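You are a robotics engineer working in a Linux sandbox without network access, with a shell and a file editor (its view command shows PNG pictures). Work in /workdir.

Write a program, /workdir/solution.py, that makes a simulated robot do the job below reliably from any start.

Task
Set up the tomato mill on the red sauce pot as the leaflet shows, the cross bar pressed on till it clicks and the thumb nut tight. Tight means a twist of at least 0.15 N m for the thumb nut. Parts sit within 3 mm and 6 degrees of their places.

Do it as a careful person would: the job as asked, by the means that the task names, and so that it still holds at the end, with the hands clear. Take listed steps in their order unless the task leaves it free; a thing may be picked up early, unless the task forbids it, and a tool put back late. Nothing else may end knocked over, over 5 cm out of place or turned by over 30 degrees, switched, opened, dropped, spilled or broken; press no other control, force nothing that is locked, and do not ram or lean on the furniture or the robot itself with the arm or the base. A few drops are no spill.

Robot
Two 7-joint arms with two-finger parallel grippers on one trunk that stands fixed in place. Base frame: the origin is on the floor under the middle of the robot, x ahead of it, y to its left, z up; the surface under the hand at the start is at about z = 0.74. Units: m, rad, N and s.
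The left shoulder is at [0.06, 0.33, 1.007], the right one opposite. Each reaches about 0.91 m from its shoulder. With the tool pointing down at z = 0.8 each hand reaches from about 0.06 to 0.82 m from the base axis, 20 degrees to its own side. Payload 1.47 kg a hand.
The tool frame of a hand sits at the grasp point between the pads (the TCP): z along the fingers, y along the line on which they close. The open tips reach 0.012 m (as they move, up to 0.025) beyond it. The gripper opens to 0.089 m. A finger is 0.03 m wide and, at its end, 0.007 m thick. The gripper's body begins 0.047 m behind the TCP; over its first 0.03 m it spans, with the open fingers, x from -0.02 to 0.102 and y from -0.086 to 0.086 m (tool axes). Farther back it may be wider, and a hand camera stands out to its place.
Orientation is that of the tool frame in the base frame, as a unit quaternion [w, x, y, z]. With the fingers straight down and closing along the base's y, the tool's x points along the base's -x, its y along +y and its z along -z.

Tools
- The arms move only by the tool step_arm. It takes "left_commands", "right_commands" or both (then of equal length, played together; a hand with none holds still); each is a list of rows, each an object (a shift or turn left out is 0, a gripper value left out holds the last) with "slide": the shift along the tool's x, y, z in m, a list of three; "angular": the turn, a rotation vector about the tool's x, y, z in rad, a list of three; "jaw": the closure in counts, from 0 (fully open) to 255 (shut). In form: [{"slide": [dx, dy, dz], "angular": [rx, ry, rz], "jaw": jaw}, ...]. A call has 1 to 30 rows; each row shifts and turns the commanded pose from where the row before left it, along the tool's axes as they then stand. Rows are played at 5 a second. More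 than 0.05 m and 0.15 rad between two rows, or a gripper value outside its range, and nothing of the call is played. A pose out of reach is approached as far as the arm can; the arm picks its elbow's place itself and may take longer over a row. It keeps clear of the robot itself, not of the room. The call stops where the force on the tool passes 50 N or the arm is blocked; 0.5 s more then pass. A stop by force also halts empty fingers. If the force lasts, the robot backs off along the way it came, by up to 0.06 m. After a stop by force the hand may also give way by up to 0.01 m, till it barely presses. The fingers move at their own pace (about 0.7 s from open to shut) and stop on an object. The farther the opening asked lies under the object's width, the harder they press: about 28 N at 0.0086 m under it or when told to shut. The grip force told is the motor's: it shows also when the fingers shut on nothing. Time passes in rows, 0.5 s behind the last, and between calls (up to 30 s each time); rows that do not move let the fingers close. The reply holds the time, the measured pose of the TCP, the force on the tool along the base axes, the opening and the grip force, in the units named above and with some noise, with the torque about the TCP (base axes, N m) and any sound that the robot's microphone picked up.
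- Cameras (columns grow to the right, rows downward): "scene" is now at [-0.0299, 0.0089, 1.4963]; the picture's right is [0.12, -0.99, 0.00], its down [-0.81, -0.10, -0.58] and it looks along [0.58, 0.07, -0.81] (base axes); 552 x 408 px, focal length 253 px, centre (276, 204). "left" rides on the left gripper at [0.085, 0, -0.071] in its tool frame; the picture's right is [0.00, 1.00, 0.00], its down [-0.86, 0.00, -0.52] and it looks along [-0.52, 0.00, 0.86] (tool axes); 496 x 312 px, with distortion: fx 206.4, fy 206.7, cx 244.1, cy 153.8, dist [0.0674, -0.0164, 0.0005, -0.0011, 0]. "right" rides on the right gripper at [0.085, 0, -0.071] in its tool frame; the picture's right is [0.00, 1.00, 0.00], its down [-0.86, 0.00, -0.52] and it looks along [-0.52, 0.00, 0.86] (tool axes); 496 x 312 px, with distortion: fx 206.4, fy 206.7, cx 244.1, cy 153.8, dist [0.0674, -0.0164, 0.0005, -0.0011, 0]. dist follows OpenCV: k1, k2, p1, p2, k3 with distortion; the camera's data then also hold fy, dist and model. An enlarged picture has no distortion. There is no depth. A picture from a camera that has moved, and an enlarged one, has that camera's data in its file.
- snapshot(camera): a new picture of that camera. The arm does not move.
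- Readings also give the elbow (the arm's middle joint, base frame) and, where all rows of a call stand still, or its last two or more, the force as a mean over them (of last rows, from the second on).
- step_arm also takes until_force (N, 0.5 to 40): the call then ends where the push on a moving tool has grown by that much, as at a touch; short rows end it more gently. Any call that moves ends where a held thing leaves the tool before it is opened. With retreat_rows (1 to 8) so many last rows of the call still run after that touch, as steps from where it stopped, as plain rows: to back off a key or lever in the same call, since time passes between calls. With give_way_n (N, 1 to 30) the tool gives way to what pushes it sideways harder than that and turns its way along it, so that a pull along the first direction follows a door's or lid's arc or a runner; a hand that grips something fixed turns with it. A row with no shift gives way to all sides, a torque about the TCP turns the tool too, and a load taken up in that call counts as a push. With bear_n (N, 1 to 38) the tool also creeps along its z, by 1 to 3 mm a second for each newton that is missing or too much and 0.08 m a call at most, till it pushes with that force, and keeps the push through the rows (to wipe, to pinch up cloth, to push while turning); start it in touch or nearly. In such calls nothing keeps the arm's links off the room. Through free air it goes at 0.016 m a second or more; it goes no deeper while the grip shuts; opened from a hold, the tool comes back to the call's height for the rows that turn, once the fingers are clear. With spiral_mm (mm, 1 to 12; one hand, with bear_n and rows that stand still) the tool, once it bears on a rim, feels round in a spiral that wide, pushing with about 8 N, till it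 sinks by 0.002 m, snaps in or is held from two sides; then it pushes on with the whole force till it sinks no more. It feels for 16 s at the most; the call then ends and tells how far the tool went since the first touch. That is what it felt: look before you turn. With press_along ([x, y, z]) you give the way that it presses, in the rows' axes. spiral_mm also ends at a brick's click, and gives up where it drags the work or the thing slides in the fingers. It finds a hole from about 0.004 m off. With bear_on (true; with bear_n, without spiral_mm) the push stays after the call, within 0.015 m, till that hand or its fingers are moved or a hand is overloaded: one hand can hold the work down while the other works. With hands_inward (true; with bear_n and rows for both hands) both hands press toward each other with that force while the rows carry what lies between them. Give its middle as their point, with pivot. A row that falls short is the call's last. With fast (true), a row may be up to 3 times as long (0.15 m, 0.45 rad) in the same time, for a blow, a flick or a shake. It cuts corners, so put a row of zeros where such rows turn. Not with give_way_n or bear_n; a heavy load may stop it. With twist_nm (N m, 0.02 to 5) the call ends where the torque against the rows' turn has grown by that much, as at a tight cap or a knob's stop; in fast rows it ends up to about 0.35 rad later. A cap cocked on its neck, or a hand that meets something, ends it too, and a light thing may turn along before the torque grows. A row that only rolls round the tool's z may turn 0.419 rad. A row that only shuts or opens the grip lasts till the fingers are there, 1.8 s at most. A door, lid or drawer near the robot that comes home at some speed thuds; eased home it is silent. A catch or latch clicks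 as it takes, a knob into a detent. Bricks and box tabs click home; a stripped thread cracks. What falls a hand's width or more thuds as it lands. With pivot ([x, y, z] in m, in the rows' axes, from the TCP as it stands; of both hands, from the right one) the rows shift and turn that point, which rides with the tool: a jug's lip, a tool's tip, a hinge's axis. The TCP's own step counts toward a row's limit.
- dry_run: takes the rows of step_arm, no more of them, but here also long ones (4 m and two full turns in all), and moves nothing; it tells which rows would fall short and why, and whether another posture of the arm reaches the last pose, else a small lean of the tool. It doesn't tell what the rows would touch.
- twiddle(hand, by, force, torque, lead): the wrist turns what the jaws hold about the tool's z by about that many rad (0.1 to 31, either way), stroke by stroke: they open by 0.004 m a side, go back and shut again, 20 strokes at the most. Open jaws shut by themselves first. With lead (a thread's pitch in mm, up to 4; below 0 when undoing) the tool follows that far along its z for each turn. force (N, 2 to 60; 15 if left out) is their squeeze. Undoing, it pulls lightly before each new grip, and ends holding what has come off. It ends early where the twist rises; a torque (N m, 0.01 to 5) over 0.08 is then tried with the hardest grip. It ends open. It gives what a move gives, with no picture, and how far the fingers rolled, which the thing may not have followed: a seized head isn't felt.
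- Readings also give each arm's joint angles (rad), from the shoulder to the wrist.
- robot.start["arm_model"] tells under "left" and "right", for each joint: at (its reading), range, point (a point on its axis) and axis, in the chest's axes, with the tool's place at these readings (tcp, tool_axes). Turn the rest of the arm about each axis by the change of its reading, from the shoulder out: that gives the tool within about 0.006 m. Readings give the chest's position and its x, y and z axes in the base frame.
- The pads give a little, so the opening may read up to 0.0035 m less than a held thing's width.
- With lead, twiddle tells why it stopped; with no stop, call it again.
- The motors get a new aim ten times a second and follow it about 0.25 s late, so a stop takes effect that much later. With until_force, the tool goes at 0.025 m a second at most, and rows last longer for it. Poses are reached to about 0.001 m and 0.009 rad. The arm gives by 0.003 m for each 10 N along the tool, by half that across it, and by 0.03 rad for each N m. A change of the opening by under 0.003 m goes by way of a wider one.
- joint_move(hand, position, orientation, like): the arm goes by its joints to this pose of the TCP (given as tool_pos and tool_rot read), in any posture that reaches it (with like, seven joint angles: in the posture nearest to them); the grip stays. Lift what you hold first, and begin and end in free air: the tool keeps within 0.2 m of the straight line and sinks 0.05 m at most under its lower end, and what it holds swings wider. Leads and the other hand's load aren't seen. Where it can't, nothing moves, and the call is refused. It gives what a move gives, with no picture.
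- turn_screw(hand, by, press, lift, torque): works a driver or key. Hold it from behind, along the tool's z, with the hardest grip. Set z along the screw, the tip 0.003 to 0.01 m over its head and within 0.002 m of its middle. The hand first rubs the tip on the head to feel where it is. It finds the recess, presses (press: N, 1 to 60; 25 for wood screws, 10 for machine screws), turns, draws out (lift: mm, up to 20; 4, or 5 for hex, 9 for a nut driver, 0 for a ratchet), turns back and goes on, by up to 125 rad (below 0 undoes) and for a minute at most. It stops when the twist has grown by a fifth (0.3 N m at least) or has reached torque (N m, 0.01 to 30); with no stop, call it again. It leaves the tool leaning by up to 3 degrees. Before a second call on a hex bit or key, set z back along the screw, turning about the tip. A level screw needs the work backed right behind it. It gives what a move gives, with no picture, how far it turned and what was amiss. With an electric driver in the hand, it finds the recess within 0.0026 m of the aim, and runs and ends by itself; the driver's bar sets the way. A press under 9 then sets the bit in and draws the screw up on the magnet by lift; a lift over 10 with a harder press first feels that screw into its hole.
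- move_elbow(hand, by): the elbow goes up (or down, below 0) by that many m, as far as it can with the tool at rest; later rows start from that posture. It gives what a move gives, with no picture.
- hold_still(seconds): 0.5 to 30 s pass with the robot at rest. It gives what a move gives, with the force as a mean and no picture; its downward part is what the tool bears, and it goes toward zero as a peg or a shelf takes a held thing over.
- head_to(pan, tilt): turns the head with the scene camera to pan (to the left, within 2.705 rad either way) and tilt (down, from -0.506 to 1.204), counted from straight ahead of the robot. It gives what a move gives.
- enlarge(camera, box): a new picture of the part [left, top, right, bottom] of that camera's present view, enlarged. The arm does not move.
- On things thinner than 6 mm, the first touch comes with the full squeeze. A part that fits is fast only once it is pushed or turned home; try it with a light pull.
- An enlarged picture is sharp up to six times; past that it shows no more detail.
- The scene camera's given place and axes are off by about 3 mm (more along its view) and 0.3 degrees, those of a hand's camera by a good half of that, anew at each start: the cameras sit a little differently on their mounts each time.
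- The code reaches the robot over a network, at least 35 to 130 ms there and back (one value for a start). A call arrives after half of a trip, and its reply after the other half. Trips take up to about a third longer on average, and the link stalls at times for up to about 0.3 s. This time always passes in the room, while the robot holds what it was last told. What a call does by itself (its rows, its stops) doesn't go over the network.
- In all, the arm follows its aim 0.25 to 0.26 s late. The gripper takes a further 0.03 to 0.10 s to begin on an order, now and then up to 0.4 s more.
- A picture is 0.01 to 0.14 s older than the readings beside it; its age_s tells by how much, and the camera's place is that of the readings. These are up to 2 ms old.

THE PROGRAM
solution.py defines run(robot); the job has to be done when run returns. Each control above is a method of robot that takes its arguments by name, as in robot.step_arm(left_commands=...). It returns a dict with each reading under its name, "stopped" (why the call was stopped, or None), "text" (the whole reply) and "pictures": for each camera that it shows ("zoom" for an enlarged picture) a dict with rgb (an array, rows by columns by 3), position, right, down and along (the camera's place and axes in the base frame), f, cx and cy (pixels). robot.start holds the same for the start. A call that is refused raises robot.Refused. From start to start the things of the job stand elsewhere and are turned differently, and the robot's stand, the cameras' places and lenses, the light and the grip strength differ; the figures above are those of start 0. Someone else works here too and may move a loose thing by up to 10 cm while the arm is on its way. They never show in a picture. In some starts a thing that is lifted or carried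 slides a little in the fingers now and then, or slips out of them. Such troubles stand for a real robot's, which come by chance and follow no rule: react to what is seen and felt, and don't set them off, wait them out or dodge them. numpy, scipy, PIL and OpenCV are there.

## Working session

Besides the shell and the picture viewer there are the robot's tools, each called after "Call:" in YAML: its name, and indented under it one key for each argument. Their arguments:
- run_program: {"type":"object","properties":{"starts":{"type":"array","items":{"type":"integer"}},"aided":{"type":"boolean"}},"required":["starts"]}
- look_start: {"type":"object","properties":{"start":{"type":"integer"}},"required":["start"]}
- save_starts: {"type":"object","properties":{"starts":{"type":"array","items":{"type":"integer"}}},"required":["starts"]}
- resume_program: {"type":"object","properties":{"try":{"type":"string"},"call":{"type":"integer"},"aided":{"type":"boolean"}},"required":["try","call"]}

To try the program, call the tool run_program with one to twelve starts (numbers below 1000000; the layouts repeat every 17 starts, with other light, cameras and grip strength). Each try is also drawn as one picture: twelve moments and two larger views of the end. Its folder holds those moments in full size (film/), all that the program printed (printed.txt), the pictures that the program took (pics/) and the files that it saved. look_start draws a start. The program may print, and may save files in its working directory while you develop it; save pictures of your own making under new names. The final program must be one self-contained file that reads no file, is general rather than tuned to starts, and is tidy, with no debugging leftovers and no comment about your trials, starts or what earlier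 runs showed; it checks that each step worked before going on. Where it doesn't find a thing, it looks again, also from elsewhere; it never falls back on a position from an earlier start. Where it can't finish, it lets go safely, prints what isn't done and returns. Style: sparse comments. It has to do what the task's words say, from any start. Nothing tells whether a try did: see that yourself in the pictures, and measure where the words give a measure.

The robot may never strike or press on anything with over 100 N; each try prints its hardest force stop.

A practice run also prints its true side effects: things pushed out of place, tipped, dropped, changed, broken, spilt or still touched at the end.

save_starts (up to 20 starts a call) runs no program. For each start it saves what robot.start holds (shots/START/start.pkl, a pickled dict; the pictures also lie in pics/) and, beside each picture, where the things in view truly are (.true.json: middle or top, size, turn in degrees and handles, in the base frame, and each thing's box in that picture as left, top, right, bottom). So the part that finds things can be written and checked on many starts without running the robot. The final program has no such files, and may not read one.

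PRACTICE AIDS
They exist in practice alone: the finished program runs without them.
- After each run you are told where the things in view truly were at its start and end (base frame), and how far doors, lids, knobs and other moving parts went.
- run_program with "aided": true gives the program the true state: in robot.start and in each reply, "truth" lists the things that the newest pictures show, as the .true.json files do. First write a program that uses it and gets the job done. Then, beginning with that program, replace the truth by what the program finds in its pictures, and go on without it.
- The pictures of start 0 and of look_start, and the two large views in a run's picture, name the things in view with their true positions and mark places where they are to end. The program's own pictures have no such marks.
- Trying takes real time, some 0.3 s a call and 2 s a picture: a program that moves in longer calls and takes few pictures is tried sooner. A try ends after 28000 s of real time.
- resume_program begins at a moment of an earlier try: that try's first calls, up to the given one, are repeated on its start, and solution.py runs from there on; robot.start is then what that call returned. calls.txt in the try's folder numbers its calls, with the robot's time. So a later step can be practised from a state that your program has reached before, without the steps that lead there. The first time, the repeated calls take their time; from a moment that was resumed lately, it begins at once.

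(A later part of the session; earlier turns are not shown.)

```bash
cd /workdir; cat src/70_scene.py
```

```text
# ---------------------------------------------------------------- knowing where things are

# The share of a thing's edges that the pictures must bear out.
SEEN = dict(pot=0.27, bowl=0.36, disc=0.36, paddle=0.4, spring=0.33, bar=0.45, crank=0.42, nut=0.33)
HOOKED = 0.064
PARKED = dict(left=frame([0.30, 0.42, 1.28], pointing(0.2)), right=frame([0.30, -0.31, 1.30], pointing(0.1)))


def turned(name, T):
    """The pose T, and those turned a little from it about the upright."""
    step = min(0.004 / SHAPES[name].radius, 0.1)
    angles = [0] if name in ("disc", "nut", "spring") else spread(max(4 * step, 0.22), step)
    return [frame(T[:3, 3], rot(a * Z) @ T[:3, :3]) for a in angles]


def likely_poses(name, T):
    """The poses to try for a part that was seen only roughly at T."""
    if name == "bowl" or aloft(name, T):
        return turned(name, T) + [T @ spin(a) for a in around(120) if name == "bowl"]
    unsure = name in ("pot", "paddle", "spring", "nut") or lean(T) > 0.3
    turns = [P[:3, :3] for P in turned(name, T)] + (postures(name, False) if unsure else [])
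    middles = place(T, SHAPES[name].centre + np.outer(spread(0.08 * (name == "bar"), 0.04), X))
    return [shifted(resting(name, R), middle * [1, 1, 0]) for R in turns for middle in middles]


def propped(T):
    """The poses near T in which the bar leans on something with one of its long edges."""
    turns = [rot((bearing(T[:, 0]) + yaw) * Z) @ rot(roll * DEG * X)
             for yaw in spread(0.03, 0.015) for roll in (30, -30, 55, -55)]
    return [shifted(resting("bar", R), place(T, SHAPES["bar"].centre) * [1, 1, 0]) for R in turns]


def best_match(name, views, starts, shifts, step, others):
    """The pose, near one of the shifted starts, that the views bear out best."""
    shape, bias, fits = SHAPES[name], 0.015 * (name == "bowl"), []
    for T in scan(views, shape, starts, shifts, step):
        T = fit(views, shape, T, [0.01, 0.01, 0.004, 0.05, 0.05, 0.3], others, reaches=(5, 3, 1.5))
        fits.append(fit(views, shape, *settled(name, T), others, reaches=(2, 1.5, 0.8)))
    return max(fits, key=lambda P: (agreement(views, shape, P, others) - bias * norm(rotvec(P @ inv(starts[0])))).sum())


class Scene:
    """The poses of the things, and the ways to look at them."""

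    def __init__(self, robot):
        self.robot, self.readings = robot, dict(robot.start)
        self.left, self.right = Arm(robot, self.readings, "left"), Arm(robot, self.readings, "right")
        self.things, self.fitted = {}, []
        self.table, self.wall, self.fixtures, self.backdrop = None, None, np.array([[1.1, 0, 1.0]]), []

    def obstacles(self, without=None, beside=None):
        clouds = [place(T, SHAPES[name].hull) for name, T in self.things.items() if name != without]
        return Obstacles(self.wall, np.vstack([self.fixtures] + clouds + ([beside.outline()] if beside else [])))

    def neighbours(self, name, T):
        """The things that may hide some of a part at T."""
        middle = place(T, SHAPES[name].centre)
        shapes = [(SHAPES[other], pose) for other, pose in self.things.items() if other != name]
        return [(shape, pose) for shape, pose in shapes
                if norm(place(pose, shape.centre) - middle) < shape.radius + SHAPES[name].radius + 0.02]

    def go(self, arm, goal):
        """Takes the hand to a pose high over the table."""
        q = arm.chain.solve(goal[None], 0)[0][0]
        if self.wall is not None:
            return arm.travel(goal, q, self.obstacles())
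        if arm.aim[1, 3] < -0.32:
            arm.shift([0, -0.29 - arm.aim[1, 3], 0.05], step=0.04)
        arm.swing(goal, q)

    def park(self, arm):
        if norm((arm.pose - PARKED[arm.side])[:3, 3]) > 0.01:
            self.go(arm, PARKED[arm.side])

    def other(self, arm):
        return self.left if arm is self.right else self.right

    def use(self, arm):
        self.park(self.other(arm))

    def tiles(self, camera, low, high, tile):
        """Enlarged pictures that cover that part of the camera's view."""
        corners = grid(*(np.linspace(a, b - t, int(np.ceil((b - a) / t - 1e-6))) for a, b, t in zip(low, high, tile)))
        return [self.robot.enlarge(camera=camera, box=[int(n) for n in (*c, *(c + tile))])["pictures"]["zoom"] for c in corners]

    def from_head(self):
        """The table as the head sees it; as the right hand does, if that picture is washed out."""
        self.park(self.left)
        self.park(self.right)
        self.robot.head_to(pan=0.0, tilt=0.93)
        whole = self.robot.snapshot(camera="scene")["pictures"]["scene"]
        if not 15 < np.median(whole["rgb"]) < 190:
            return self.from_above()
        view, region = View(whole), grid((0.15, 0.9), (-0.68, 0.55), (TABLE, TABLE + 0.12))
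        u = view.project(region).clip(0, view.size)
        tiles = self.tiles("scene", u.min(0), u.max(0), 0.6 * view.f * view.size / view.size[0])
        return Overview(View(stitch([whole] + tiles, camera_axes(whole), region)))

    def from_above(self):
        """The table as the right hand's camera sees it, swivelled about its lens high over the middle."""
        arm, pictures = self.right, []
        self.park(self.left)
        size = np.array(arm.camera["rgb"].shape[1::-1])
        for tilt in (0, 24, 48):
            R = pointing(0, tilt * DEG)
            P = frame([0.52, -0.1, 1.3] - R @ arm.eye[:3, 3], R)
            if tilt:
                arm.slide(P, still=3)
            else:
                self.go(arm, P)
            pictures += self.tiles("right", size * [0, 0.16], size * [1, 0.55], 0.39 * size)
        region = grid((0.15, 1.05), (-0.72, 0.6), [TABLE])
        return Overview(View(stitch(pictures, np.c_[-Y, -X, -Z], region)))

    def survey(self):
        """Finds the table, the wall, what stands at the back, and roughly all the parts."""
        overview = self.from_head()
        self.table, leaflet = overview.table(), overview.leaflet()
        self.wall = self.table[1] - 0.013
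        if leaflet is not None:
            sheet = resample(np.array([leaflet[:2], leaflet[:1:-1]]), 0.01)
            self.fixtures = resample(sheet.swapaxes(0, 1), 0.01).reshape(-1, 3)
            self.backdrop.append(leaflet[None])
            overview.claim(leaflet[None])
        for name in overview.SPOTS:
            found = overview.search(name, self.table, [(SHAPES[other], T) for other, T in self.things.items()])
            if found:
                self.things[name] = found[0][1]
                if name not in ("board", "bar"):
                    overview.claim(place(found[0][1], SHAPES[name].faces))
            if name == "bowl":
                cans = overview.cans(self.table)
                self.fixtures = np.vstack([self.fixtures, cans.reshape(-1, 3)])
                self.backdrop.append(np.hstack([cans + 0.015 * Y, cans - 0.015 * Y]))
                overview.claim(self.backdrop[-1])

    def measure_wall(self):
        """Takes a closer look at the table's right edge; the wall stands a finger's width beyond it."""
        spots = grid(np.linspace(0.3, 0.74, 60), self.table[1] + spread(0.03, 0.0005), [TABLE]).reshape(60, -1, 3)
        self.station(self.right, spots.mean((0, 1)), 0.36, [])
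        view = self.right.photo(spots.reshape(-1, 3), 0.01)
        light = np.log(cv2.remap(np.float32(view.rgb).mean(2), np.float32(view.project(spots)), None, cv2.INTER_LINEAR) + 4)
        rise = np.percentile(light[:, 8:] - light[:, :-8], 30, axis=0)
        if rise.max() > 0.12:
            self.wall = spots[0, rise.argmax() + 4, 1] - 0.0185

    def sightings(self, overview, name):
        """Up to three different places where the part may be, the likeliest first."""
        others = [(SHAPES[other], T) for other, T in self.things.items() if other != name]
        for polygons in self.backdrop:
            overview.claim(polygons)
        for other, T in self.things.items():
            if other not in (name, "board", "bar"):
                overview.claim(place(T, SHAPES[other].faces))
        height = TABLE + HOOKED * (name in self.fitted)
        found = [entry for unusual in (False, True) for entry in overview.search(name, self.table, others, unusual, height)]
        found, places = sorted(found, key=lambda entry: -entry[0]), []
        for score, T in found:
            middle = place(T, SHAPES[name].centre)
            fresh = all(norm(middle - place(P, SHAPES[name].centre)) > 0.02 or abs(lean(P) - lean(T)) > 1 for P in places)
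            if fresh and score > max(0.15, 0.6 * found[0][0]):
                places.append(T)
        return places[:3]

    def floor(self, points):
        """How low a fallen part can lie at each of the points."""
        if not self.fitted:
            return TABLE
        bowl = self.things["bowl"][:3, 3]
        bottom = 0.007 if "disc" in self.fitted else -HOOKED
        heights = [bottom, 0.007, 0.013, 0.074, -HOOKED]
        return bowl[2] + np.interp(norm((points - bowl)[..., :2]), [0.056, 0.057, 0.063, 0.095, 0.096], heights)

    def in_mill(self, arm, name):
        """The likeliest pose of a part, supposing that it has fallen into the mill or onto the pot."""
        shape, views, foot = SHAPES[name], [], self.things["pot"][:3, 3]
        step = np.clip(shape.radius / 4, 0.006, 0.009)
        spots = grid(spread(0.1, step), spread(0.1, step), np.arange(0.075, 0.19, step))
        spots = foot + spots[norm(spots[:, :2]) < np.minimum(0.02 + 0.54 * spots[:, 2], 0.1)]
        spots = spots[self.obstacles(name).gaps(spots) < shape.radius]
        for _ in range(3):
            self.station(arm, foot + 0.11 * Z, 0.26, views)
            views.append(arm.photo(foot + ring(0.075, 0.11), 0.6 * shape.radius))
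        return rummage(views, shape, [(SHAPES[other], T) for other, T in self.things.items()], spots, step, self.floor)[0]

    def guesses(self, arm, name):
        """Where to look for a part: where it last was, then where the head, a look into the mill or one from above suggest."""
        if name in self.things:
            yield self.things[name]
        self.things.pop(name, None)
        yield from self.sightings(self.from_head(), name)
        self.things.pop(name, None)
        if name not in ("pot", *self.fitted) and arm.mount.any():
            yield self.in_mill(arm, name)
        self.things.pop(name, None)
        yield from self.sightings(self.from_above(), name)
        self.things.pop(name, None)

    def station(self, arm, spot, distance, earlier, slant=0.0):
        """Brings the hand's camera to look at spot from that far, and from another side than in the earlier views."""
        obstacles, options = self.obstacles(arm.held), []
        outward = bearing(spot - arm.chain.shoulder)
        leans = [np.eye(3)] + [rot(tilt * DEG * np.cross(heading(outward + side), Z))
                               for tilt in (20, 40) for side in (0, -0.7, 0.7, np.pi)] + [rot(np.cross(heading(outward), Z))]
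        for R, yaw, farther in product(leans, around(12), (0, 0.05)):
            R = R @ pointing(yaw)
            ray = R @ rot(-26 * DEG * Y) @ Z
            P = frame(spot - (distance + farther) * ray - R @ arm.eye[:3, 3], R)
            alike = sum(ramp(np.arccos(np.clip(ray @ unit(spot - view.pose[:3, 3]), -1, 1)), 0.65, 0.1)
                        + 0.3 * max(R[:, 1] @ view.pose[:3, 0], 0) for view in earlier)
            blocked = obstacles.tree.query(spot - np.arange(0.04, distance, 0.01)[:, None] * ray)[0].min() < 0.008
            options.append((1.5 * alike + blocked + 6 * farther + (2 + 4 * slant) * abs(np.cos(slant) + ray[2]), [P], arm.gap))
        ranked = arm.choose(options, obstacles, care=0.02)
        if not ranked:
            raise Setback("no place from which to look")
        arm.travel(options[ranked[0][1]][1][0], ranked[0][2], obstacles)

    def photograph(self, arm, names, margin):
        """Views of each of the parts from several sides; more of them while the camera has yet to be calibrated."""
        shape, T, views = SHAPES[names[0]], self.things[names[0]], {name: [] for name in names}
        spot, distance, count = place(T, shape.centre), 0.18 + 0.6 * shape.radius, 2 if arm.mount.any() else 4
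        slant = 55 * DEG if names[0] == "pot" and self.fitted else 0
        if aloft(names[0], T):
            if names[0] == "bowl" or lean(T) < 0.2 and norm((T - self.things["bowl"])[:2, 3]) < 0.012:
                spot = T[:3, 3] * [1, 1, 0] + (TABLE + 0.15) * Z
            else:
                distance, count = distance + max(TABLE + 0.15 - spot[2], 0), 3
        for _ in range(3 if slant else count):
            self.station(arm, spot, distance, views[names[0]], slant)
            for name in names:
                views[name].append(arm.photo(place(self.things[name], SHAPES[name].hull), margin))
        return views

    def match(self, arm, name, views, starts, shifts, step):
        """Takes the best match in the views for the part's pose, if all of them bear it out."""
        shape, others = SHAPES[name], self.neighbours(name, starts[0])
        T = best_match(name, views, starts, shifts, step, others)
        if name == "bar" and not aloft(name, T):
            rival = best_match(name, views, propped(T), grid(spread(0.03, 0.002), spread(0.03, 0.002), [0]), 0.002, others)
            T = max(T, rival, key=lambda P: agreement(views, shape, P, others).mean() + 0.02 * (P is T))
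        calibrating = not arm.mount.any()
        if calibrating:
            level = frame([*T[:2, 3], TABLE + HOOKED * aloft(name, T)], rot(bearing(T[:, 0]) * Z))
            T = fit(views, shape, level, [0.01, 0.01, 0.0002, 0.003, 0.003, 0.2], others, calibrate=True,
                    reaches=(4, 3, 2, 1.5, 1, 0.8))
        shares = agreement(views, shape, T, others)
        spare = 1 if aloft(name, T) and name not in self.fitted else len(shares) - 1
        pale = name == "nut" and np.median([view.shade(place(T, shape.cloud)) for view in views]) > 0.72
        if pale or len(shares) < 2 or shares.mean() < SEEN[name] or np.sort(shares)[spare - 1] < 0.7 * SEEN[name]:
            arm.mount *= not calibrating
            raise Setback(f"the {name} is not where it was expected")
        self.things[name] = T

    def examine(self, arm, name):
        """Measures a part whose pose is roughly known; gives the close views of it."""
        shape, guess = SHAPES[name], self.things[name]
        span = 0.03 if shape.radius < 0.03 else 0.021
        starts = likely_poses(name, guess)
        shifts = grid(spread(span, 0.003), spread(span, 0.003), [0] if name == "pot" else [0, 0.004, 0.008, 0.012])
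        views = self.photograph(arm, [name], 0.02 if aloft(name, guess) else span + 0.006)[name]
        if aloft(name, guess) and name not in self.fitted:
            others, step = self.neighbours(name, guess), np.clip(shape.radius / 10, 0.003, 0.006)
            spots = place(guess, shape.centre) + grid(*[spread(4 * step, step)] * 3)
            starts, shifts = [guess] + rummage(views, shape, others, spots, step, self.floor)[:3], np.zeros((1, 3))
        self.match(arm, name, views, starts, shifts, 0.003)
        self.correct_neighbours(name, views)
        return views

    def correct_neighbours(self, name, views):
        """Corrects the rough poses of the things that lie next to a part, as far as the views of it show them."""
        part = cKDTree(place(self.things[name], SHAPES[name].hull))
        for other, T in self.things.items():
            shape, others = SHAPES[other], self.neighbours(other, T)
            if other not in (name, "pot", *self.fitted) and part.query(place(T, shape.hull))[0].min() < 0.04:
                P = fit(views, shape, T, [0.006, 0.006, 0.0002, 0.003, 0.003, 0.03], others, reaches=(12, 8, 4, 2, 1))
                before, after = (agreement(views, shape, pose, others).mean() for pose in (T, P))
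                if after > max(0.4, before + 0.15):
                    self.things[other] = P

    def locate(self, arm, name):
        """Finds a part that lies about; gives the close views of it. One that turns out to lie aside is looked at anew."""
        for guess in self.guesses(arm, name):
            self.use(arm)
            self.things[name] = guess
            try:
                views = self.examine(arm, name)
                aside = norm(place(self.things[name] - guess, SHAPES[name].centre)) > 0.014
                return self.examine(arm, name) if aside and not aloft(name, guess) else views
            except Setback as setback:
                print(f"{setback}: looking further")
        raise Setback(f"the {name} is nowhere to be seen")

    def inspect(self, arm, *names):
        """Measures parts whose places are nearly known; gives the views of the last."""
        self.use(arm)
        views = self.photograph(arm, names, 0.012)
        shifts = grid(spread(0.008, 0.002), spread(0.008, 0.002), spread(0.006, 0.003))
        for name in names:
            self.match(arm, name, views[name], turned(name, self.things[name]), shifts, 0.002)
        return views[names[-1]]

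    def look_in_hand(self, arm):
        """Measures how the held part sits between the fingers, where it can sink and swing but hardly shift sideways."""
        shape, tool = SHAPES[arm.held], arm.pose
        believed, across = tool @ arm.grasp, tool[:3, 1]
        level = unit(np.cross(across, Z + 0.01 * tool[:3, 0]))
        pinch = frame(place(tool, (TIP - 0.008) * Z), np.c_[level, across, np.cross(level, across)])
        views, others = [arm.photo(place(believed, shape.hull), 0.012)], self.neighbours(arm.held, believed)
        about = dict(others=others, axes=pinch[:3, :3], pivot=(inv(believed) @ pinch)[:3, 3])
        side, sway, sag = np.clip(0.01 * shape.radius, 0.15 * MM, MM), min(shape.radius, 0.04), 0.01
        turns, shifts = grid([0], spread(0.25, min(0.002 / shape.radius, 0.08)), [0]), grid([0], [0], spread(0.024, 0.0015))
        if arm.held == "bowl":
            sag, turns, shifts = 0.06, grid(*[spread(0.08, 0.04)] * 3), grid([0], [0], spread(0.009, 0.003))
        best = fit(views, shape, believed, [side, 0.4 * MM, MM, sag, sway, sag], **about)
        share = agreement(views, shape, best, others)[0]
        starts = [pinch @ frame(R=rot(turn)) @ inv(pinch) @ believed for turn in turns]
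        for T in scan(views, shape, starts, shifts @ pinch[:3, :3].T, norm(shifts[1] - shifts[0]), 5):
            T = fit(views, shape, T, [side, 0.4 * MM, 3 * MM, sag, 2 * sway, sag], reaches=(4, 3, 1.5, 0.8), **about)
            change = 5 * norm(place(T, about["pivot"]) - pinch[:3, 3]) + 0.01 / shape.radius * norm(rotvec(T @ inv(believed)))
            rival = agreement(views, shape, T, others)[0] - 0.03 - change
            if rival > share:
                best, share = T, rival
        if arm.held == "bowl":
            slips = spread(0.22, 0.015)
            best = best @ spin(max(slips, key=lambda a: agreement(views, shape, best @ spin(a), others)[0] - 0.1 * abs(a)))
        if share < 0.2:
            raise Setback(f"the {arm.held} does not sit well in the hand")
        arm.grasp = inv(tool) @ best
```

```bash
cd /workdir; ls runs/045_start305 runs/045_start305/pics | head -80; grep -n -E 'enlarge|snapshot|head_to' runs/045_start305/calls.txt | cut -c1-140 | head -60
```

```text
runs/045_start305:
calls.txt
film
film.png
pics
printed.txt
solution.py

runs/045_start305/pics:
000_left.json
000_left.png
000_right.json
000_right.png
000_scene.json
000_scene.png
007_scene.json
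007_scene.png
008_zoom.json
008_zoom.png
009_zoom.json
009_zoom.png
010_zoom.json
010_zoom.png
011_zoom.json
011_zoom.png
012_zoom.json
012_zoom.png
013_zoom.json
013_zoom.png
014_zoom.json
014_zoom.png
015_zoom.json
015_zoom.png
018_zoom.json
018_zoom.png
022_zoom.json
022_zoom.png
024_zoom.json
024_zoom.png
027_zoom.json
027_zoom.png
029_zoom.json
029_zoom.png
032_zoom.json
032_zoom.png
034_zoom.json
034_zoom.png
037_zoom.json
037_zoom.png
039_zoom.json
039_zoom.png
043_zoom.json
043_zoom.png
049_zoom.json
049_zoom.png
054_zoom.json
054_zoom.png
055_zoom.json
055_zoom.png
059_zoom.json
059_zoom.png
077_zoom.json
077_zoom.png
079_zoom.json
079_zoom.png
083_zoom.json
083_zoom.png
085_zoom.json
085_zoom.png
089_zoom.json
089_zoom.png
091_zoom.json
091_zoom.png
094_zoom.json
094_zoom.png
096_zoom.json
096_zoom.png
099_zoom.json
099_zoom.png
105_zoom.json
4:4 10.7 s head_to
5:5 10.7 s snapshot
6:6 11.0 s enlarge
7:7 11.0 s enlarge
8:8 11.1 s enlarge
9:9 11.2 s enlarge
10:10 11.2 s enlarge
11:11 11.3 s enlarge
12:12 11.4 s enlarge
13:13 11.4 s enlarge
15:15 34.2 s enlarge
18:18 39.7 s enlarge
20:20 42.3 s enlarge
22:22 46.7 s enlarge
24:24 51.1 s enlarge
26:26 61.4 s enlarge
28:28 64.3 s enlarge
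30:30 68.0 s enlarge
32:32 70.8 s enlarge
35:35 79.8 s enlarge
40:40 87.7 s enlarge
44:44 97.7 s enlarge
45:45 98.1 s enlarge
48:48 103.9 s enlarge
63:63 123.1 s enlarge
65:65 126.2 s enlarge
68:68 134.1 s enlarge
70:70 137.2 s enlarge
73:73 143.8 s enlarge
75:75 148.3 s enlarge
77:77 159.3 s enlarge
79:79 162.3 s enlarge
82:82 166.9 s enlarge
87:87 175.0 s enlarge
90:90 179.7 s enlarge
91:91 180.2 s enlarge
94:94 186.2 s enlarge
105:105 198.7 s enlarge
106:106 198.8 s enlarge
108:108 202.0 s enlarge
109:109 202.1 s enlarge
111:111 206.5 s enlarge
113:113 209.7 s enlarge
115:115 215.3 s enlarge
117:117 218.5 s enlarge
119:119 221.4 s enlarge
121:121 224.4 s enlarge
123:123 255.2 s head_to
124:124 255.3 s snapshot
125:125 255.3 s enlarge
126:126 255.4 s enlarge
127:127 255.5 s enlarge
128:128 255.6 s enlarge
129:129 255.6 s enlarge
130:130 255.7 s enlarge
131:131 255.8 s enlarge
132:132 255.8 s enlarge
134:134 262.2 s enlarge
136:136 265.2 s enlarge
139:139 271.8 s enlarge
```

```bash
cd /workdir; cat src/80_job.py | sed -n 1,260p
```

```text
# ---------------------------------------------------------------- the job

ORDER = ("bowl", "disc", "paddle", "spring", "bar", "crank", "nut")
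REACH = 0.67
TWIST = 0.25

# For each part: what it sits on, and in how many ways round. Then, in mm: its height over that thing's foot;
# how far over its seat it arrives, and is lined up; how far short of its seat it may be let go; its play.
SEATS = dict(bowl=("pot", 2, 64, 65, 15, 6, 3), disc=("bowl", 12, 4, 105, 10, 4, 2), paddle=("disc", 12, 3, 95, 24, 5, 1),
             spring=("paddle", 12, 46, 100, 79, 30, 1), bar=("bowl", 2, 84, 68, 48, 9, 0.6),
             crank=("paddle", 4, 95, 50, 30, 4, 0.6), nut=("paddle", 12, 113, 35, 12, 3, 0.6))


class Job(Scene):
    """The steps of the job. unsure is set while the mill may have been shifted unseen; setbacks counts those of this step."""

    def __init__(self, robot):
        super().__init__(robot)
        self.unsure, self.setbacks, self.mishaps = False, 0, (Setback, robot.Refused, ValueError, LookupError)

    def seats(self, name):
        """The poses in which the part belongs on what has been set up so far."""
        base, ways, height = SEATS[name][:3]
        T = self.things[base]
        p = place(T, height * MM * Z)
        if "paddle" in self.fitted and name != "bowl":
            p[:2] = place(self.things["paddle"], 0.11 * Z)[:2]
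        yaws = bearing(T[:, 0]) + around(ways) + (TURN / 4 if name == "bar" else 0)
        if name == "bowl":
            towards = self.things[name][:3, 0] if name in self.fitted else [-1, 0.5, 0]
            yaws = [yaws[np.argmax(heading(yaws) @ towards)]]
        drops = (0, 0.02) if name == "spring" else (0,)
        return [frame(p + drop * Z, rot(yaw * Z)) for drop in drops for yaw in yaws]

    def rests(self, arm, name, R=np.eye(3), spare=0):
        """Poses for the part, tipped by R, on a free and handy spot of the table, and on so many less handy ones."""
        obstacles, hull = self.obstacles(name), SHAPES[name].hull @ R.T
        spots = grid(np.arange(self.table[0] + 0.08, 0.7, 0.03), np.arange(self.wall + 0.17, self.table[2] - 0.13, 0.03),
                     [TABLE - hull[:, 2].min()])
        out = norm((spots - arm.chain.shoulder)[:, :2])
        costs = (ramp(obstacles.room(spots, TABLE + 0.03), 0.14, 0.04) + ramp(abs(out - 0.45), 0.1, 0.25)
                 + 0.5 * norm((spots - self.things[name][:3, 3])[:, :2]))
        ranked = []
        for yaw in np.pi + spread(1.2, 0.4) if name == "bowl" else around(8):
            points = spots[:, None] + hull[::len(hull) // 60] @ rot(yaw * Z).T
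            free = np.minimum(obstacles.room(points), points[..., 0] - self.table[0]).min(1)
            cost = costs + 2 * ramp(free, 0.04, 0.01) + 9 * (free < 0.01)
            for _ in range(1 + spare):
                spot = spots[cost.argmin()]
                ranked.append((cost.min(), frame(spot, rot(yaw * Z) @ R)))
                cost = cost + 9 * (norm(spots - spot) < 0.08)
        return [T for cost, T in ranked if cost < min(entry[0] for entry in ranked) + 0.7 + 0.4 * spare]

    def stopovers(self, arm, name):
        """Sets of poses in which to put the part down for a new grip.

        Upright is best; next comes lying where it can be had better; then tipped so that it topples; last, just as it is.
        """
        upright = self.rests(arm, name, spare=3)
        yield self.rests(arm, name)
        yield upright
        T = self.things[name]
        if lean(T) > 1 and name != "bar":
            overturned = lean(T) > 2.3
            lying = self.rests(arm, name, rot(X * TURN / 4) if overturned else T[:3, :3], 2)
            for P in sorted(lying, key=lambda P: P[:3, 2] @ unit(P[:3, 3] - arm.chain.shoulder))[:12]:
                if self.fitting_hold(arm, name, P) or self.plan(arm, name, self.holds(arm, name, P, True), upright, 0.06):
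                    yield [shifted(P @ spin(roll), 0.01 * Z) for roll in around(24)] if overturned and name == "nut" else [P]
        if lean(T) > 0.5 or aloft(name, T):
            R = rot(X * TURN / 4) if name == "bar" else T[:3, :3]
            for angle in (30, -30) + (150, -150) * (name == "bar"):
                yield self.rests(arm, name, rot(angle * DEG * unit(R[:, 0] * [1, 1, 0])) @ R, 3)
        if lean(T) > 0.1 or aloft(name, T):
            yield self.rests(arm, name, T[:3, :3], 3)

    def setting(self, arm, grasp, width, goals, rise, obstacles):
        """The goal at which a part held like that is best set down: (cost, goal, joint angles over it), or None."""
        lowest = min((goal[2, 3] for goal in goals), default=0)
        goals = [goal for goal in goals if goal[2, :3] @ grasp[2, :3] < 0.1 and abs(goal[2, :3] @ grasp[1, :3]) < 0.6]
        options = [(50 * (goal[2, 3] - lowest), [shifted(goal, h * Z) @ inv(grasp) for h in (lowest + rise - goal[2, 3], 0)],
                    width + 0.01) for goal in goals]
        return next(((cost, goals[i], q) for cost, i, q in arm.choose(options, obstacles)), None)

    def holds(self, arm, name, T, makeshift=False):
        """The best ways to pick the part up at T: each a cost, and what grasp() needs to know. Setbacks shuffle them a bit."""
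        obstacles, hull, options, details = self.obstacles(name), SHAPES[name].hull, [], []
        for alias in aliases(name, T):
            for cost, P, width in grips(name, alias, makeshift):
                for extra, gap in ((0.7, width + 0.007), (0, width + 0.014)):
                    if obstacles.of_hand(P, gap) > 50:
                        break
                    if hand_gaps(P, gap, place(alias, hull)).min() > 0.5 * MM:
                        extra += np.random.uniform(0, min(0.6 * self.setbacks, 2))
                        options.append((cost + extra, [P @ frame(-0.07 * Z), P, shifted(P, 0.03 * Z)], gap))
                        details.append((alias, inv(P) @ alias, width, gap))
        return [(cost, (*details[i], q)) for cost, i, q in arm.choose(options, obstacles, 40)]

    def plan(self, arm, name, holds, goals, rise):
        """The best of the holds that also serves to set the part down at one of the goals, or None."""
        obstacles, best, least = self.obstacles(name), None, np.inf
        for cost, hold in holds:
            setting = cost < least - 0.5 and self.setting(arm, *hold[1:3], goals, rise, obstacles)
            if setting and cost + setting[0] < least:
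                best, least = hold, cost + setting[0]
        return best

    def fitting_hold(self, arm, name, T):
        return self.plan(arm, name, self.holds(arm, name, T), self.seats(name), SEATS[name][3] * MM)

    def grasp(self, arm, name, views, T, grasp, width, gap, q):
        """Closes the hand on the part at T, after a last look that it is still there."""
        shape, others = SHAPES[name], self.neighbours(name, T)
        self.things[name] = T
        arm.open(gap)
        arm.travel(T @ inv(grasp) @ frame(-0.07 * Z), q, self.obstacles())
        views = views + [arm.photo(place(T, shape.hull), 0.008)]
        T = fit(views, shape, *settled(name, T), others, reaches=(2, 1, 0.8))
        shares = agreement(views, shape, T, others)
        if shares[-1] < 0.45 * shares[:-1].mean():
            raise Setback(f"the {name} has been moved")
        goal = T @ inv(grasp)
        arm.slide(goal @ frame(-0.07 * Z), still=0)
        if not arm.slide(goal, step=0.005, until_force=5):
            arm.slide(shifted(goal, MM * Z), step=0.002, until_force=5)
        if norm((arm.pose - goal)[:3, 3]) > 0.003:
            raise Setback(f"the hand met something on its way to the {name}")
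        grasp = inv(arm.pose) @ T
        grasp[1, 3] -= (inv(arm.pose) @ goal)[1, 3]
        arm.shut()
        if not 0.6 * width < arm.gap < width + 0.004:
            raise Setback(f"the hand did not get hold of the {name}")
        self.things[name] = T
        arm.held, arm.grasp, arm.width = name, grasp, width

    def way_out(self, arm, name):
        """The straight move that takes the held part out of the mill and past most of what is in its way."""
        obstacles, hull = self.obstacles(name), place(arm.pose, arm.load())
        rise = max(SEATS[name][3] * MM, TABLE + 0.155 - hull[:, 2].min())
        ways = [rise * R[2] / R[2, 2] for R in [np.eye(3)] + tipped(15, 8) + tipped(30, 12) + tipped(45, 12)]

        def cost(way):
            steps = np.linspace(0.1, 1, 16)[:, None] * way
            hand = max(obstacles.of_hand(shifted(arm.pose, step), arm.gap) for step in steps)
            return 30 * ramp(obstacles.gaps(hull + steps[:, None], 0.01), 0.004, 0.001).mean(1).max() + hand + norm(way) / rise

        return min(ways, key=cost)

    def pick(self, arm, name, views, hold):
        self.grasp(arm, name, views, *hold)
        if not aloft(name, self.things[name]):
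            arm.shift(0.03 * Z, step=0.006)
        elif not arm.shift(self.way_out(arm, name), step=0.005, until_force=9 if name == "bowl" else 5):
            self.release(arm, 0.08)
            raise Setback(f"the {name} is stuck")
        arm.taken = arm.aim, arm.read("joint angles")

    def release(self, arm, rise):
        """Lets go, and draws the fingers up along their own faces."""
        self.things[arm.held] = arm.pose @ arm.grasp
        arm.open(arm.width + 0.012)
        across = arm.pose[:3, 1]
        arm.shift(rise * unit(Z - across[2] * across), step=0.012)

    def put_down(self, arm, depth):
        """Lowers the held part until it touches, and lets go."""
        if arm.shift((0.015 - depth) * Z, step=0.005, until_force=5):
            arm.shift(-0.026 * Z, step=0.0015, until_force=4)
        self.release(arm, 0.07)

    def set_aside(self, arm, goals=()):
        """Puts the held part down at one of the goals, or on another free spot, or else back where it was."""
        obstacles, stop = self.obstacles(arm.held), arm.taken
        for poses in (goals, self.rests(arm, arm.held, spare=3)):
            setting = self.setting(arm, arm.grasp, arm.width, [shifted(T, 0.004 * Z) for T in poses], 0.056, obstacles)
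            if setting:
                stop = shifted(setting[1], 0.056 * Z) @ inv(arm.grasp), setting[2]
                break
        arm.travel(*stop, obstacles)
        self.put_down(arm, 0.06)

    def strokes(self, arm, name, gap):
        """Ways to draw a part along with the finger tips: (cost, tool pose, move, how far to press down).

        The tips go behind it; on the bar they can also press from above.
        """
        T, obstacles, rests = self.things[name], self.obstacles(name), self.rests(arm, name)
        hull, middle = place(T, SHAPES[name].hull), place(T, SHAPES[name].centre) * [1, 1, 0]
        level = hull[:, 2].min() + 0.0025
        for length, angle in product((0.035, 0.06), around(24)):
            way = heading(angle)
            if way @ (rests[0][:3, 3] - T[:3, 3]) < 0 or obstacles.gaps(hull[::10] + length * way + 0.005 * Z).min() < 0.004:
                continue
            met = hull[abs((hull - middle) @ np.cross(Z, way)) < gap / 2 + 0.01]
            for tilt, flip in product(np.array([20, 30, 45]) * DEG, around(2)):
                tips = frame(R=pointing(angle + np.pi, tilt)) @ frame([PAD, 0, -TIP]) @ spin(flip)
                behind = ((met - middle) @ way - (met[:, 2] - level).clip(0) * np.tan(tilt)).min() - 0.0025
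                yield tilt + 10 * length, shifted(tips, middle + behind * way + level * Z), length * way, 0
                if name == "bar" and abs(way @ T[:3, 0]) < 0.2:
                    yield 9 + tilt, shifted(tips, middle + (hull[:, 2].max() + 0.002) * Z), length * way, 0.005

    def rake(self, arm, name):
        """Draws a part that cannot be gripped where it lies out into the open."""
        T, gap, rests = self.things[name], min(0.3 * SHAPES[name].radius, 0.03), self.rests(arm, name)
        strokes = list(self.strokes(arm, name, gap))
        options = [(cost, [shifted(P, 0.06 * Z), P, shifted(P, move)], gap) for cost, P, move, _ in strokes]
        for _, i, q in arm.choose(options, self.obstacles(name), 10):
            _, P, move, press = strokes[i]
            if self.plan(arm, name, self.holds(arm, name, shifted(T, move), True), rests, 0.06):
                arm.open(gap)
                arm.travel(shifted(P, 0.06 * Z), q, self.obstacles())
                if not arm.slide(P, step=0.005, until_force=4):
                    raise Setback(f"the fingers did not get at the {name}")
                arm.shift(-press * Z, step=0.001)
                arm.shift(move + 0.003 * unit(move), step=0.004, until_force=20 if press else 12)
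                self.things[name] = shifted(T, move)
                arm.shift(0.05 * Z)
                return
        del self.things[name]
        raise Setback(f"the {name} lies where the hand cannot get at it")

    def relay(self, hand, arm, name, views):
        """Lets that hand move the part to where the arm can grip it better; tells whether it could."""
        holds = self.holds(hand, name, self.things[name], True)
        for goals in self.stopovers(arm, name) if holds else []:
            hold = self.plan(hand, name, holds, goals, 0.06)
            if hold:
                self.use(hand)
                self.pick(hand, name, views, hold)
                self.set_aside(hand, goals)
                return True
        return False

    def fetch(self, arm, name):
        """Picks the part up in a grip fit for its seat; first moves it to where that can be had, if need be."""
        for _ in range(5):
            views = self.locate(arm, name)
            if self.seated(name) and (name != "bar" or arm.snapped):
                return
            hold = self.fitting_hold(arm, name, self.things[name])
            if hold:
                self.pick(arm, name, views, hold)
                return self.look_in_hand(arm)
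            if not any(self.relay(hand, arm, name, views) for hand in (arm, self.other(arm))):
                self.rake(arm, name)
        raise Setback(f"no good grip was found on the {name}")

    def insert(self, arm, goal, slack, play, tries):
        """Lowers the tool to goal in small steps, and tells whether it got there.

        Each time the part catches, the likeliest spot beside is tried.
        """
        spots = grid(spread(5 * play, play / 2), spread(5 * play, play / 2), [0])
        likely = (1 + (norm(spots) / (2 * play)) ** 2) ** -2.0
        spot = here = goal[:3, 3] * [1, 1, 0]
        ledge, free = np.inf, arm.read("mean force")
        while tries:
            push, height = arm.read("wrist_force") - free, arm.pose[2, 3] - goal[2, 3]
            pressing = push[2] > 2.5 + abs(free[2])
            if height < slack and (pressing or arm.aim[2, 3] < goal[2, 3] - 3.9 * MM):
                return True
```

```bash
cd /workdir; sed -n 92,124p runs/045_start305/calls.txt | cut -c1-100 | tr '\n' ';'; echo; ls runs/045_start305/pics | grep png | sed -n 38,56p | tr '\n' ' '; echo; sed -n 88,124p runs/045_start306/calls.txt | cut -c1-100 | tr '\n' ';'; echo;  ls runs/045_start306/pics | grep png | sed -n 34,56p | tr '\n' ' '
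```

```text
92 181.6 s step_arm;93 186.2 s step_arm;94 186.2 s enlarge;95 188.1 s step_arm;96 188.8 s step_arm;97 189.6 s step_arm;98 190.4 s step_arm;99 191.1 s step_arm;100 191.9 s step_arm;101 192.6 s step_arm;102 194.2 s step_arm;103 196.8 s step_arm;104 198.7 s joint_move;105 198.7 s enlarge;106 198.8 s enlarge;107 202.0 s joint_move;108 202.0 s enlarge;109 202.1 s enlarge;110 206.4 s joint_move;111 206.5 s enlarge;112 209.6 s joint_move;113 209.7 s enlarge;114 215.3 s joint_move;115 215.3 s enlarge;116 218.4 s joint_move;117 218.5 s enlarge;118 221.3 s joint_move;119 221.4 s enlarge;120 224.3 s joint_move;121 224.4 s enlarge;122 254.1 s joint_move;123 255.2 s head_to;124 255.3 s snapshot;
110_zoom.png 113_zoom.png 126_zoom.png 127_zoom.png 129_zoom.png 130_zoom.png 132_zoom.png 135_zoom.png 137_zoom.png 139_zoom.png 142_zoom.png 144_zoom.png 148_scene.png 149_zoom.png 150_zoom.png 151_zoom.png 152_zoom.png 153_zoom.png 154_zoom.png 
88 186.0 s step_arm;89 186.2 s enlarge;90 189.7 s joint_move;91 191.9 s joint_move;92 192.0 s enlarge;93 192.4 s enlarge;94 193.7 s step_arm;95 198.3 s step_arm;96 198.5 s enlarge;97 200.5 s step_arm;98 201.4 s step_arm;99 202.2 s step_arm;100 203.1 s step_arm;101 203.9 s step_arm;102 204.7 s step_arm;103 205.6 s step_arm;104 206.4 s step_arm;105 208.1 s step_arm;106 210.9 s step_arm;107 212.9 s joint_move;108 213.1 s enlarge;109 213.2 s enlarge;110 216.2 s joint_move;111 216.3 s enlarge;112 216.5 s enlarge;113 218.3 s joint_move;114 218.4 s enlarge;115 221.4 s joint_move;116 221.6 s enlarge;117 226.6 s joint_move;118 226.8 s enlarge;119 230.0 s joint_move;120 230.1 s enlarge;121 233.1 s joint_move;122 233.2 s enlarge;123 236.2 s joint_move;124 236.3 s enlarge;
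098_zoom.png 101_zoom.png 107_zoom.png 111_zoom.png 112_zoom.png 115_zoom.png 129_zoom.png 130_zoom.png 132_zoom.png 133_zoom.png 135_zoom.png 137_zoom.png 140_zoom.png 142_zoom.png 144_zoom.png 146_zoom.png 150_scene.png 151_zoom.png 152_zoom.png 153_zoom.png 154_zoom.png 155_zoom.png 156_zoom.png 
```

```bash
cd /workdir; cat src/80_job.py | sed -n 260,545p | awk 'NR<20 || NR>42'
```

```text
                return True
            if pressing:
                if height < ledge - 0.003:
                    chance, ledge, centre = likely, height, spot
                chance = chance * (1 - 0.9 * np.exp(-0.5 * (norm(spots + centre - here) / play) ** 2))
                spot, tries = centre + spots[chance.argmax()], tries - 1
                arm.shift((arm.pose[2, 3] + 0.004 - arm.aim[2, 3]) * Z, still=0)
                arm.shift(spot - here - 1.5 * MM * Z, still=0)
            else:
                here = arm.pose[:3, 3] * [1, 1, 0]
                spot = here + 2 * give(push) if give(push).any() else spot
                arm.shift(0.5 * (spot - here) - (1.4 if min(height, abs(height - ledge)) < 0.003 else 2.5) * MM * Z, still=0)
        return False

    def click(self, arm):
        """Presses the bar onto the pins, giving way to them; tells whether it was heard to snap on."""
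        for _ in range(20):
            if not arm.snapped:
                push, turn = arm.read("wrist_force"), arm.read("wrist_torque")[2]
                giver.slide(giver.aim @ frame(-0.07 * Z))
                self.use(taker)
                return self.set_aside(taker, rests)

    def check_base(self, arm, name):
        """Looks at what the held part goes onto; gives the move by which that has been shifted since it was measured."""
        base = "pot" if name == "bowl" else "bowl"
        shape, T = SHAPES[base], self.things[base]
        views = [arm.photo(place(T, shape.hull), 0.015)]
        others = [(SHAPES[name], arm.pose @ arm.grasp)] + [(SHAPES[part], self.things[part]) for part in self.fitted[1:]]
        starts = [T] + scan(views, shape, turned(base, T), grid(spread(0.016, 0.002), spread(0.016, 0.002), [0]), 0.002, 2)
        fits = [fit(views, shape, P, [0.005, 0.005, 0.0003, 0.002, 0.002, 0.1], others) for P in starts]
        seen = max(fits, key=lambda P: agreement(views, shape, P, others)[0] + 0.025 * (P is fits[0]))
        if agreement(views, shape, seen, others)[0] < 0.33:
            raise Setback(f"the {base} has been moved")
        way, turn = (seen - T)[:3, 3] * [1, 1, 0], rotvec(seen @ inv(T))[2]
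        move = nudge(T, way, turn) if norm(way) > 0.002 or abs(turn) > 1.5 * DEG else np.eye(4)
        self.things.update({part: move @ self.things[part] for part in self.fitted or [base]})
        return move

    def put_on(self, arm, name):
        rise, entry, slack, play = np.array(SEATS[name][3:]) * MM
        obstacles, self.unsure = self.obstacles(name), name != "bowl"
        setting = self.setting(arm, arm.grasp, arm.width, self.seats(name), rise, obstacles)
        if not setting:
            raise Setback(f"the {name} cannot be brought to its place as it is held")
        _, seat, q = setting

        def tool(height):
            return shifted(seat, height * Z) @ inv(arm.grasp)

        arm.travel(tool(rise), q, obstacles)
        del self.things[name]
        for tries in (10, 24):
            seat = self.check_base(arm, name) @ seat
            self.look_in_hand(arm)
            arm.slide(tool(rise), still=0)
            if not arm.slide(tool(entry), step=0.005, until_force=5):
                arm.shift(0.005 * Z)
            self.look_in_hand(arm)
            arm.slide(tool(entry), still=3)
            arm.snapped = False
            if self.insert(arm, tool(0), slack, play, tries):
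                break
            arm.shift((tool(rise)[2, 3] - arm.aim[2, 3]) * Z, step=0.005)
        else:
            raise Setback(f"the {name} does not go into its place")
        if name == "bar" and not self.click(arm):
            arm.shift((tool(rise)[2, 3] - arm.aim[2, 3]) * Z, step=0.005)
            self.turn_over()
            raise Setback("the bar did not click on")
        self.release(arm, tool(rise)[2, 3] - arm.aim[2, 3])
        self.things[name] = seat

    def seated(self, name):
        T, seat = self.things[name], self.seats(name)[0]
        off, high, leaning = dict(bowl=(9, 2, 1.6), disc=(4, 4, 4), paddle=(4, 4, 4), bar=(3, 2.5, 8)).get(name, (5, 4, 12))
        if name == "bowl" and abs(wrap(bearing(T[:, 0]) - bearing(seat[:, 0]), np.pi)) > 15 * DEG:
            return False
        return norm((T - seat)[:2, 3]) < off * MM and -0.008 < T[2, 3] - seat[2, 3] < high * MM and lean(T) < leaning * DEG

    def verify(self, arm, name):
        """Looks that the part sits well, and measures anew what the next part goes onto."""
        before = dict(self.things)
        self.inspect(arm, name, *dict(disc=["bowl"], spring=["paddle", "bowl"], bar=["paddle"], crank=["paddle"]).get(name, []))
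        if name == "bar":
            # The bar shades the blade, so the paddle's turn is better known from before.
            paddle = self.things["paddle"]
            self.things["paddle"] = paddle @ spin(rotvec(before["paddle"] @ inv(paddle))[2])
        if not self.seated(name):
            raise Setback(f"the {name} does not sit in its place")

    def drag(self, arm, name, views, goal):
        """Grips a thing and slides it to goal, with all that hangs on it."""
        T = self.things[name]
        move, way = goal @ inv(T), unit((goal - T)[:3, 3])
        found = grips(name, T, True)
        options = [(cost + 3 * abs(P[:3, 0] @ way), [P @ frame(-0.07 * Z), P, move @ P, shifted(move @ P, 0.06 * Z)],
                    width + 0.016) for cost, P, width in found]
        ranked = arm.choose(options, self.obstacles(name))
        if not ranked:
            raise Setback(f"the {name} cannot be gripped to move it")
        _, i, q = ranked[0]
        self.grasp(arm, name, views, T, inv(found[i][1]) @ T, found[i][2], options[i][2], q)
        goal = move @ self.things[name] @ inv(arm.grasp)
        if arm.slide(goal, step=0.005, until_force=20):
            arm.steer(goal[:3, 3])
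        self.release(arm, 0.06)

    def bring_pot(self):
        """Draws the pot nearer if the right hand could not work over it."""
        for _ in range(3):
            views = self.locate(self.left, "pot")
            T, obstacles = self.things["pot"], self.obstacles("pot")
            if norm((T[:3, 3] - self.right.chain.shoulder)[:2]) < REACH:
                return
            moves = grid(spread(0.24, 0.01), spread(0.24, 0.01), [0])
            out = norm((T[:3, 3] + moves - self.right.chain.shoulder)[:, :2])
            moves = moves[(out < REACH - 0.008) & (out > REACH - 0.03)]
            hull = place(T, SHAPES["pot"].hull[::12])
            free = np.min([obstacles.room(hull + share * moves[:, None]).min(1) for share in (0.33, 0.67, 1)], axis=0)
            move = moves[np.argmin(norm(moves) + 0.1 * ramp(free, 0.03, 0.005) + (free < 0.005))]
            self.drag(self.left, "pot", views, shifted(T, move))
        raise Setback("the pot is out of reach")

    def find_mill(self):
        """Finds the bowl on the pot; the pot and what has been fitted are where it has taken them."""
        before = self.things["bowl"]
        carried = {name: self.things.pop(name) for name in ["pot"] + self.fitted[1:]}
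        try:
            self.locate(self.right, "bowl")
        finally:
            move = self.things.setdefault("bowl", before) @ inv(before)
            self.things.update({name: move @ T for name, T in carried.items()})
        try:
            self.inspect(self.right, self.fitted[-1], *{"paddle"} & set(self.fitted[:-1]))
        except Setback as setback:
            print(f"{setback}: something may have fallen on it")

    def install(self, name):
        arm = self.left if name == "bowl" else self.right
        if name == "bowl" or not arm.mount.any():
            self.locate(arm, "bowl")
        if name == "bowl" and not aloft(name, self.things[name]):
            self.bring_pot()
        elif self.unsure:
            self.find_mill()
        self.unsure = False
        self.fetch(arm, name)
        if arm.held:
            self.put_on(arm, name)
            self.verify(arm, name)
        self.unsure = False
        self.fitted.append(name)

    def over_nut(self):
        """Brings the open right hand down round the nut."""
        arm, obstacles = self.right, self.obstacles("nut")
        spot = self.things["nut"][:3, 3] + (TIP + 0.0045) * Z
        outward = bearing(spot - arm.chain.shoulder)
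        options = [(abs(a), [frame(spot + h * Z, pointing(outward + a)) for h in (0.035, 0)], 0.04) for a in spread(1.5, 0.5)]
        ranked = arm.choose(options, obstacles)
        if not ranked:
            raise Setback("the nut is out of reach")
        above, down = options[ranked[0][1]][1]
        arm.open(0.04)
        arm.travel(above, ranked[0][2], self.obstacles())
        if not arm.slide(down, step=0.005, until_force=5):
            raise Setback("the hand met something on its way to the nut")

    def block_crank(self):
        """Holds the shut left fingers in the knob's way, so that the paddle cannot turn with the nut."""
        arm, obstacles = self.left, self.obstacles(beside=self.right)
        centre = place(self.things["paddle"], 0.129 * Z)
        options = []
        for angle, tilt in product(around(24), (85, 70)):
            P = frame(centre + 0.07 * heading(angle), pointing(angle + np.pi, tilt * DEG)) @ frame(-TIP * Z)
            options.append((abs(wrap(angle - 2.1)) + (tilt < 80), [P @ frame(-0.06 * Z), P], 0))
        ranked = arm.choose(options, obstacles)
        if not ranked:
            raise Setback("the left hand cannot get at the crank")
        before, post = options[ranked[0][1]][1]
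        arm.shut()
        arm.travel(before, ranked[0][2], obstacles)
        if not arm.slide(post, step=0.005, until_force=4):
            raise Setback("the left hand met something on its way to the crank")
        return before

    def tighten(self):
        self.use(self.right)
        self.over_nut()
        before, tight = self.block_crank(), False
        for _ in range(6):
            reply = self.right.call("twiddle", hand="right", by=12, lead=1, torque=TWIST)
            self.right.aim = self.right.pose
            tight = "torque asked for" in str(reply["stopped"])
            if tight:
                break
        self.right.open(0.04)
        self.right.shift(0.04 * Z)
        knob = bearing((before - self.things["paddle"])[:3, 3]) + 0.27
        self.left.slide(before, step=0.01)
        turn = spin(knob - bearing(self.things["crank"][:, 0]))
        self.things["paddle"] = self.things["paddle"] @ turn
        self.things["crank"] = frame(place(self.things["paddle"], 0.095 * Z), rot(knob * Z))
        self.things["nut"] = frame(place(self.things["paddle"], 0.107 * Z))
        self.inspect(self.right, "crank", "nut")
        if not tight or self.things["nut"][2, 3] > TABLE + HOOKED + 0.1165 or lean(self.things["crank"]) > 4 * DEG:
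            raise Setback("the nut is not tight")

    def centre(self):
        """Sees that the mill stands true on the pot; if not, moves it by the bar."""
        for tolerance in (1.0, 1.2, 1.6, 2.0):
            views = self.inspect(self.right, "pot", "bowl", "bar")
            seat, bowl = self.seats("bowl")[0], self.things["bowl"]
            miss, turn = (seat - bowl)[:3, 3] * [1, 1, 0], rotvec(seat @ inv(bowl))[2]
            if norm(miss) < tolerance * MM and abs(turn) < 3.5 * DEG:
                return
            moved = {name: nudge(bowl, miss, turn) @ self.things[name] for name in self.fitted}
            self.drag(self.right, "bar", views, moved["bar"])
            self.things.update(moved)
        raise Setback("the mill does not stay in the middle of the pot")

    def back_off(self, arm):
        """Frees the hand and takes it clear of the work."""
        if arm.held in ("pot", *self.fitted) or not arm.held and arm.read("grasp_force") > 5 and arm.gap > 0.002:
            arm.open(arm.gap + 0.012)
        try:
            if arm.pose[2, 3] < 1.0:
                arm.aim = arm.pose
                sideways = arm.pose[2, 2] > -0.4 and not arm.held
                arm.shift(-0.06 * arm.pose[:3, 2] if sideways else np.clip(0.985 - arm.pose[2, 3], 0.02, 0.13) * Z, step=0.008)
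            if arm.held:
                self.things[arm.held] = arm.pose @ arm.grasp
                self.set_aside(arm)
        except self.mishaps as mishap:
            print(f"setback: {mishap}")
            if arm.held:
                self.put_down(arm, arm.pose[2, 3] - TABLE)

    def persist(self, step, *arguments):
        """Does a step, starting it afresh after each setback; tells whether it got done."""
        self.setbacks = 0
        while self.setbacks < 10:
            try:
                step(*arguments)
                return True
            except self.mishaps as mishap:
                print(f"setback: {mishap}")
                self.setbacks += 1
            for arm in (self.right, self.left):
                with suppress(*self.mishaps):
                    self.back_off(arm)
        return False


def give(push):
    """The sideways shift that takes a push off the tool."""
    return 0.15 * MM * push * [1, 1, 0] * (norm(push[:2]) > 1.3)
```

```bash
cd /workdir; rm -f /tmp/a.png; python3 - <<'EOF'
import cv2, numpy as np
rows=[]
for k,ns in ((305,(127,130,132,135)),(306,(130,133,135,137))):
    rows.append(np.hstack([cv2.resize(cv2.imread(f'runs/045_start{k}/pics/{n:03d}_zoom.png'),(496,312)) for n in ns]))
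cv2.imwrite('/tmp/a.png',np.vstack(rows))
EOF
```

```text
(no output)
```

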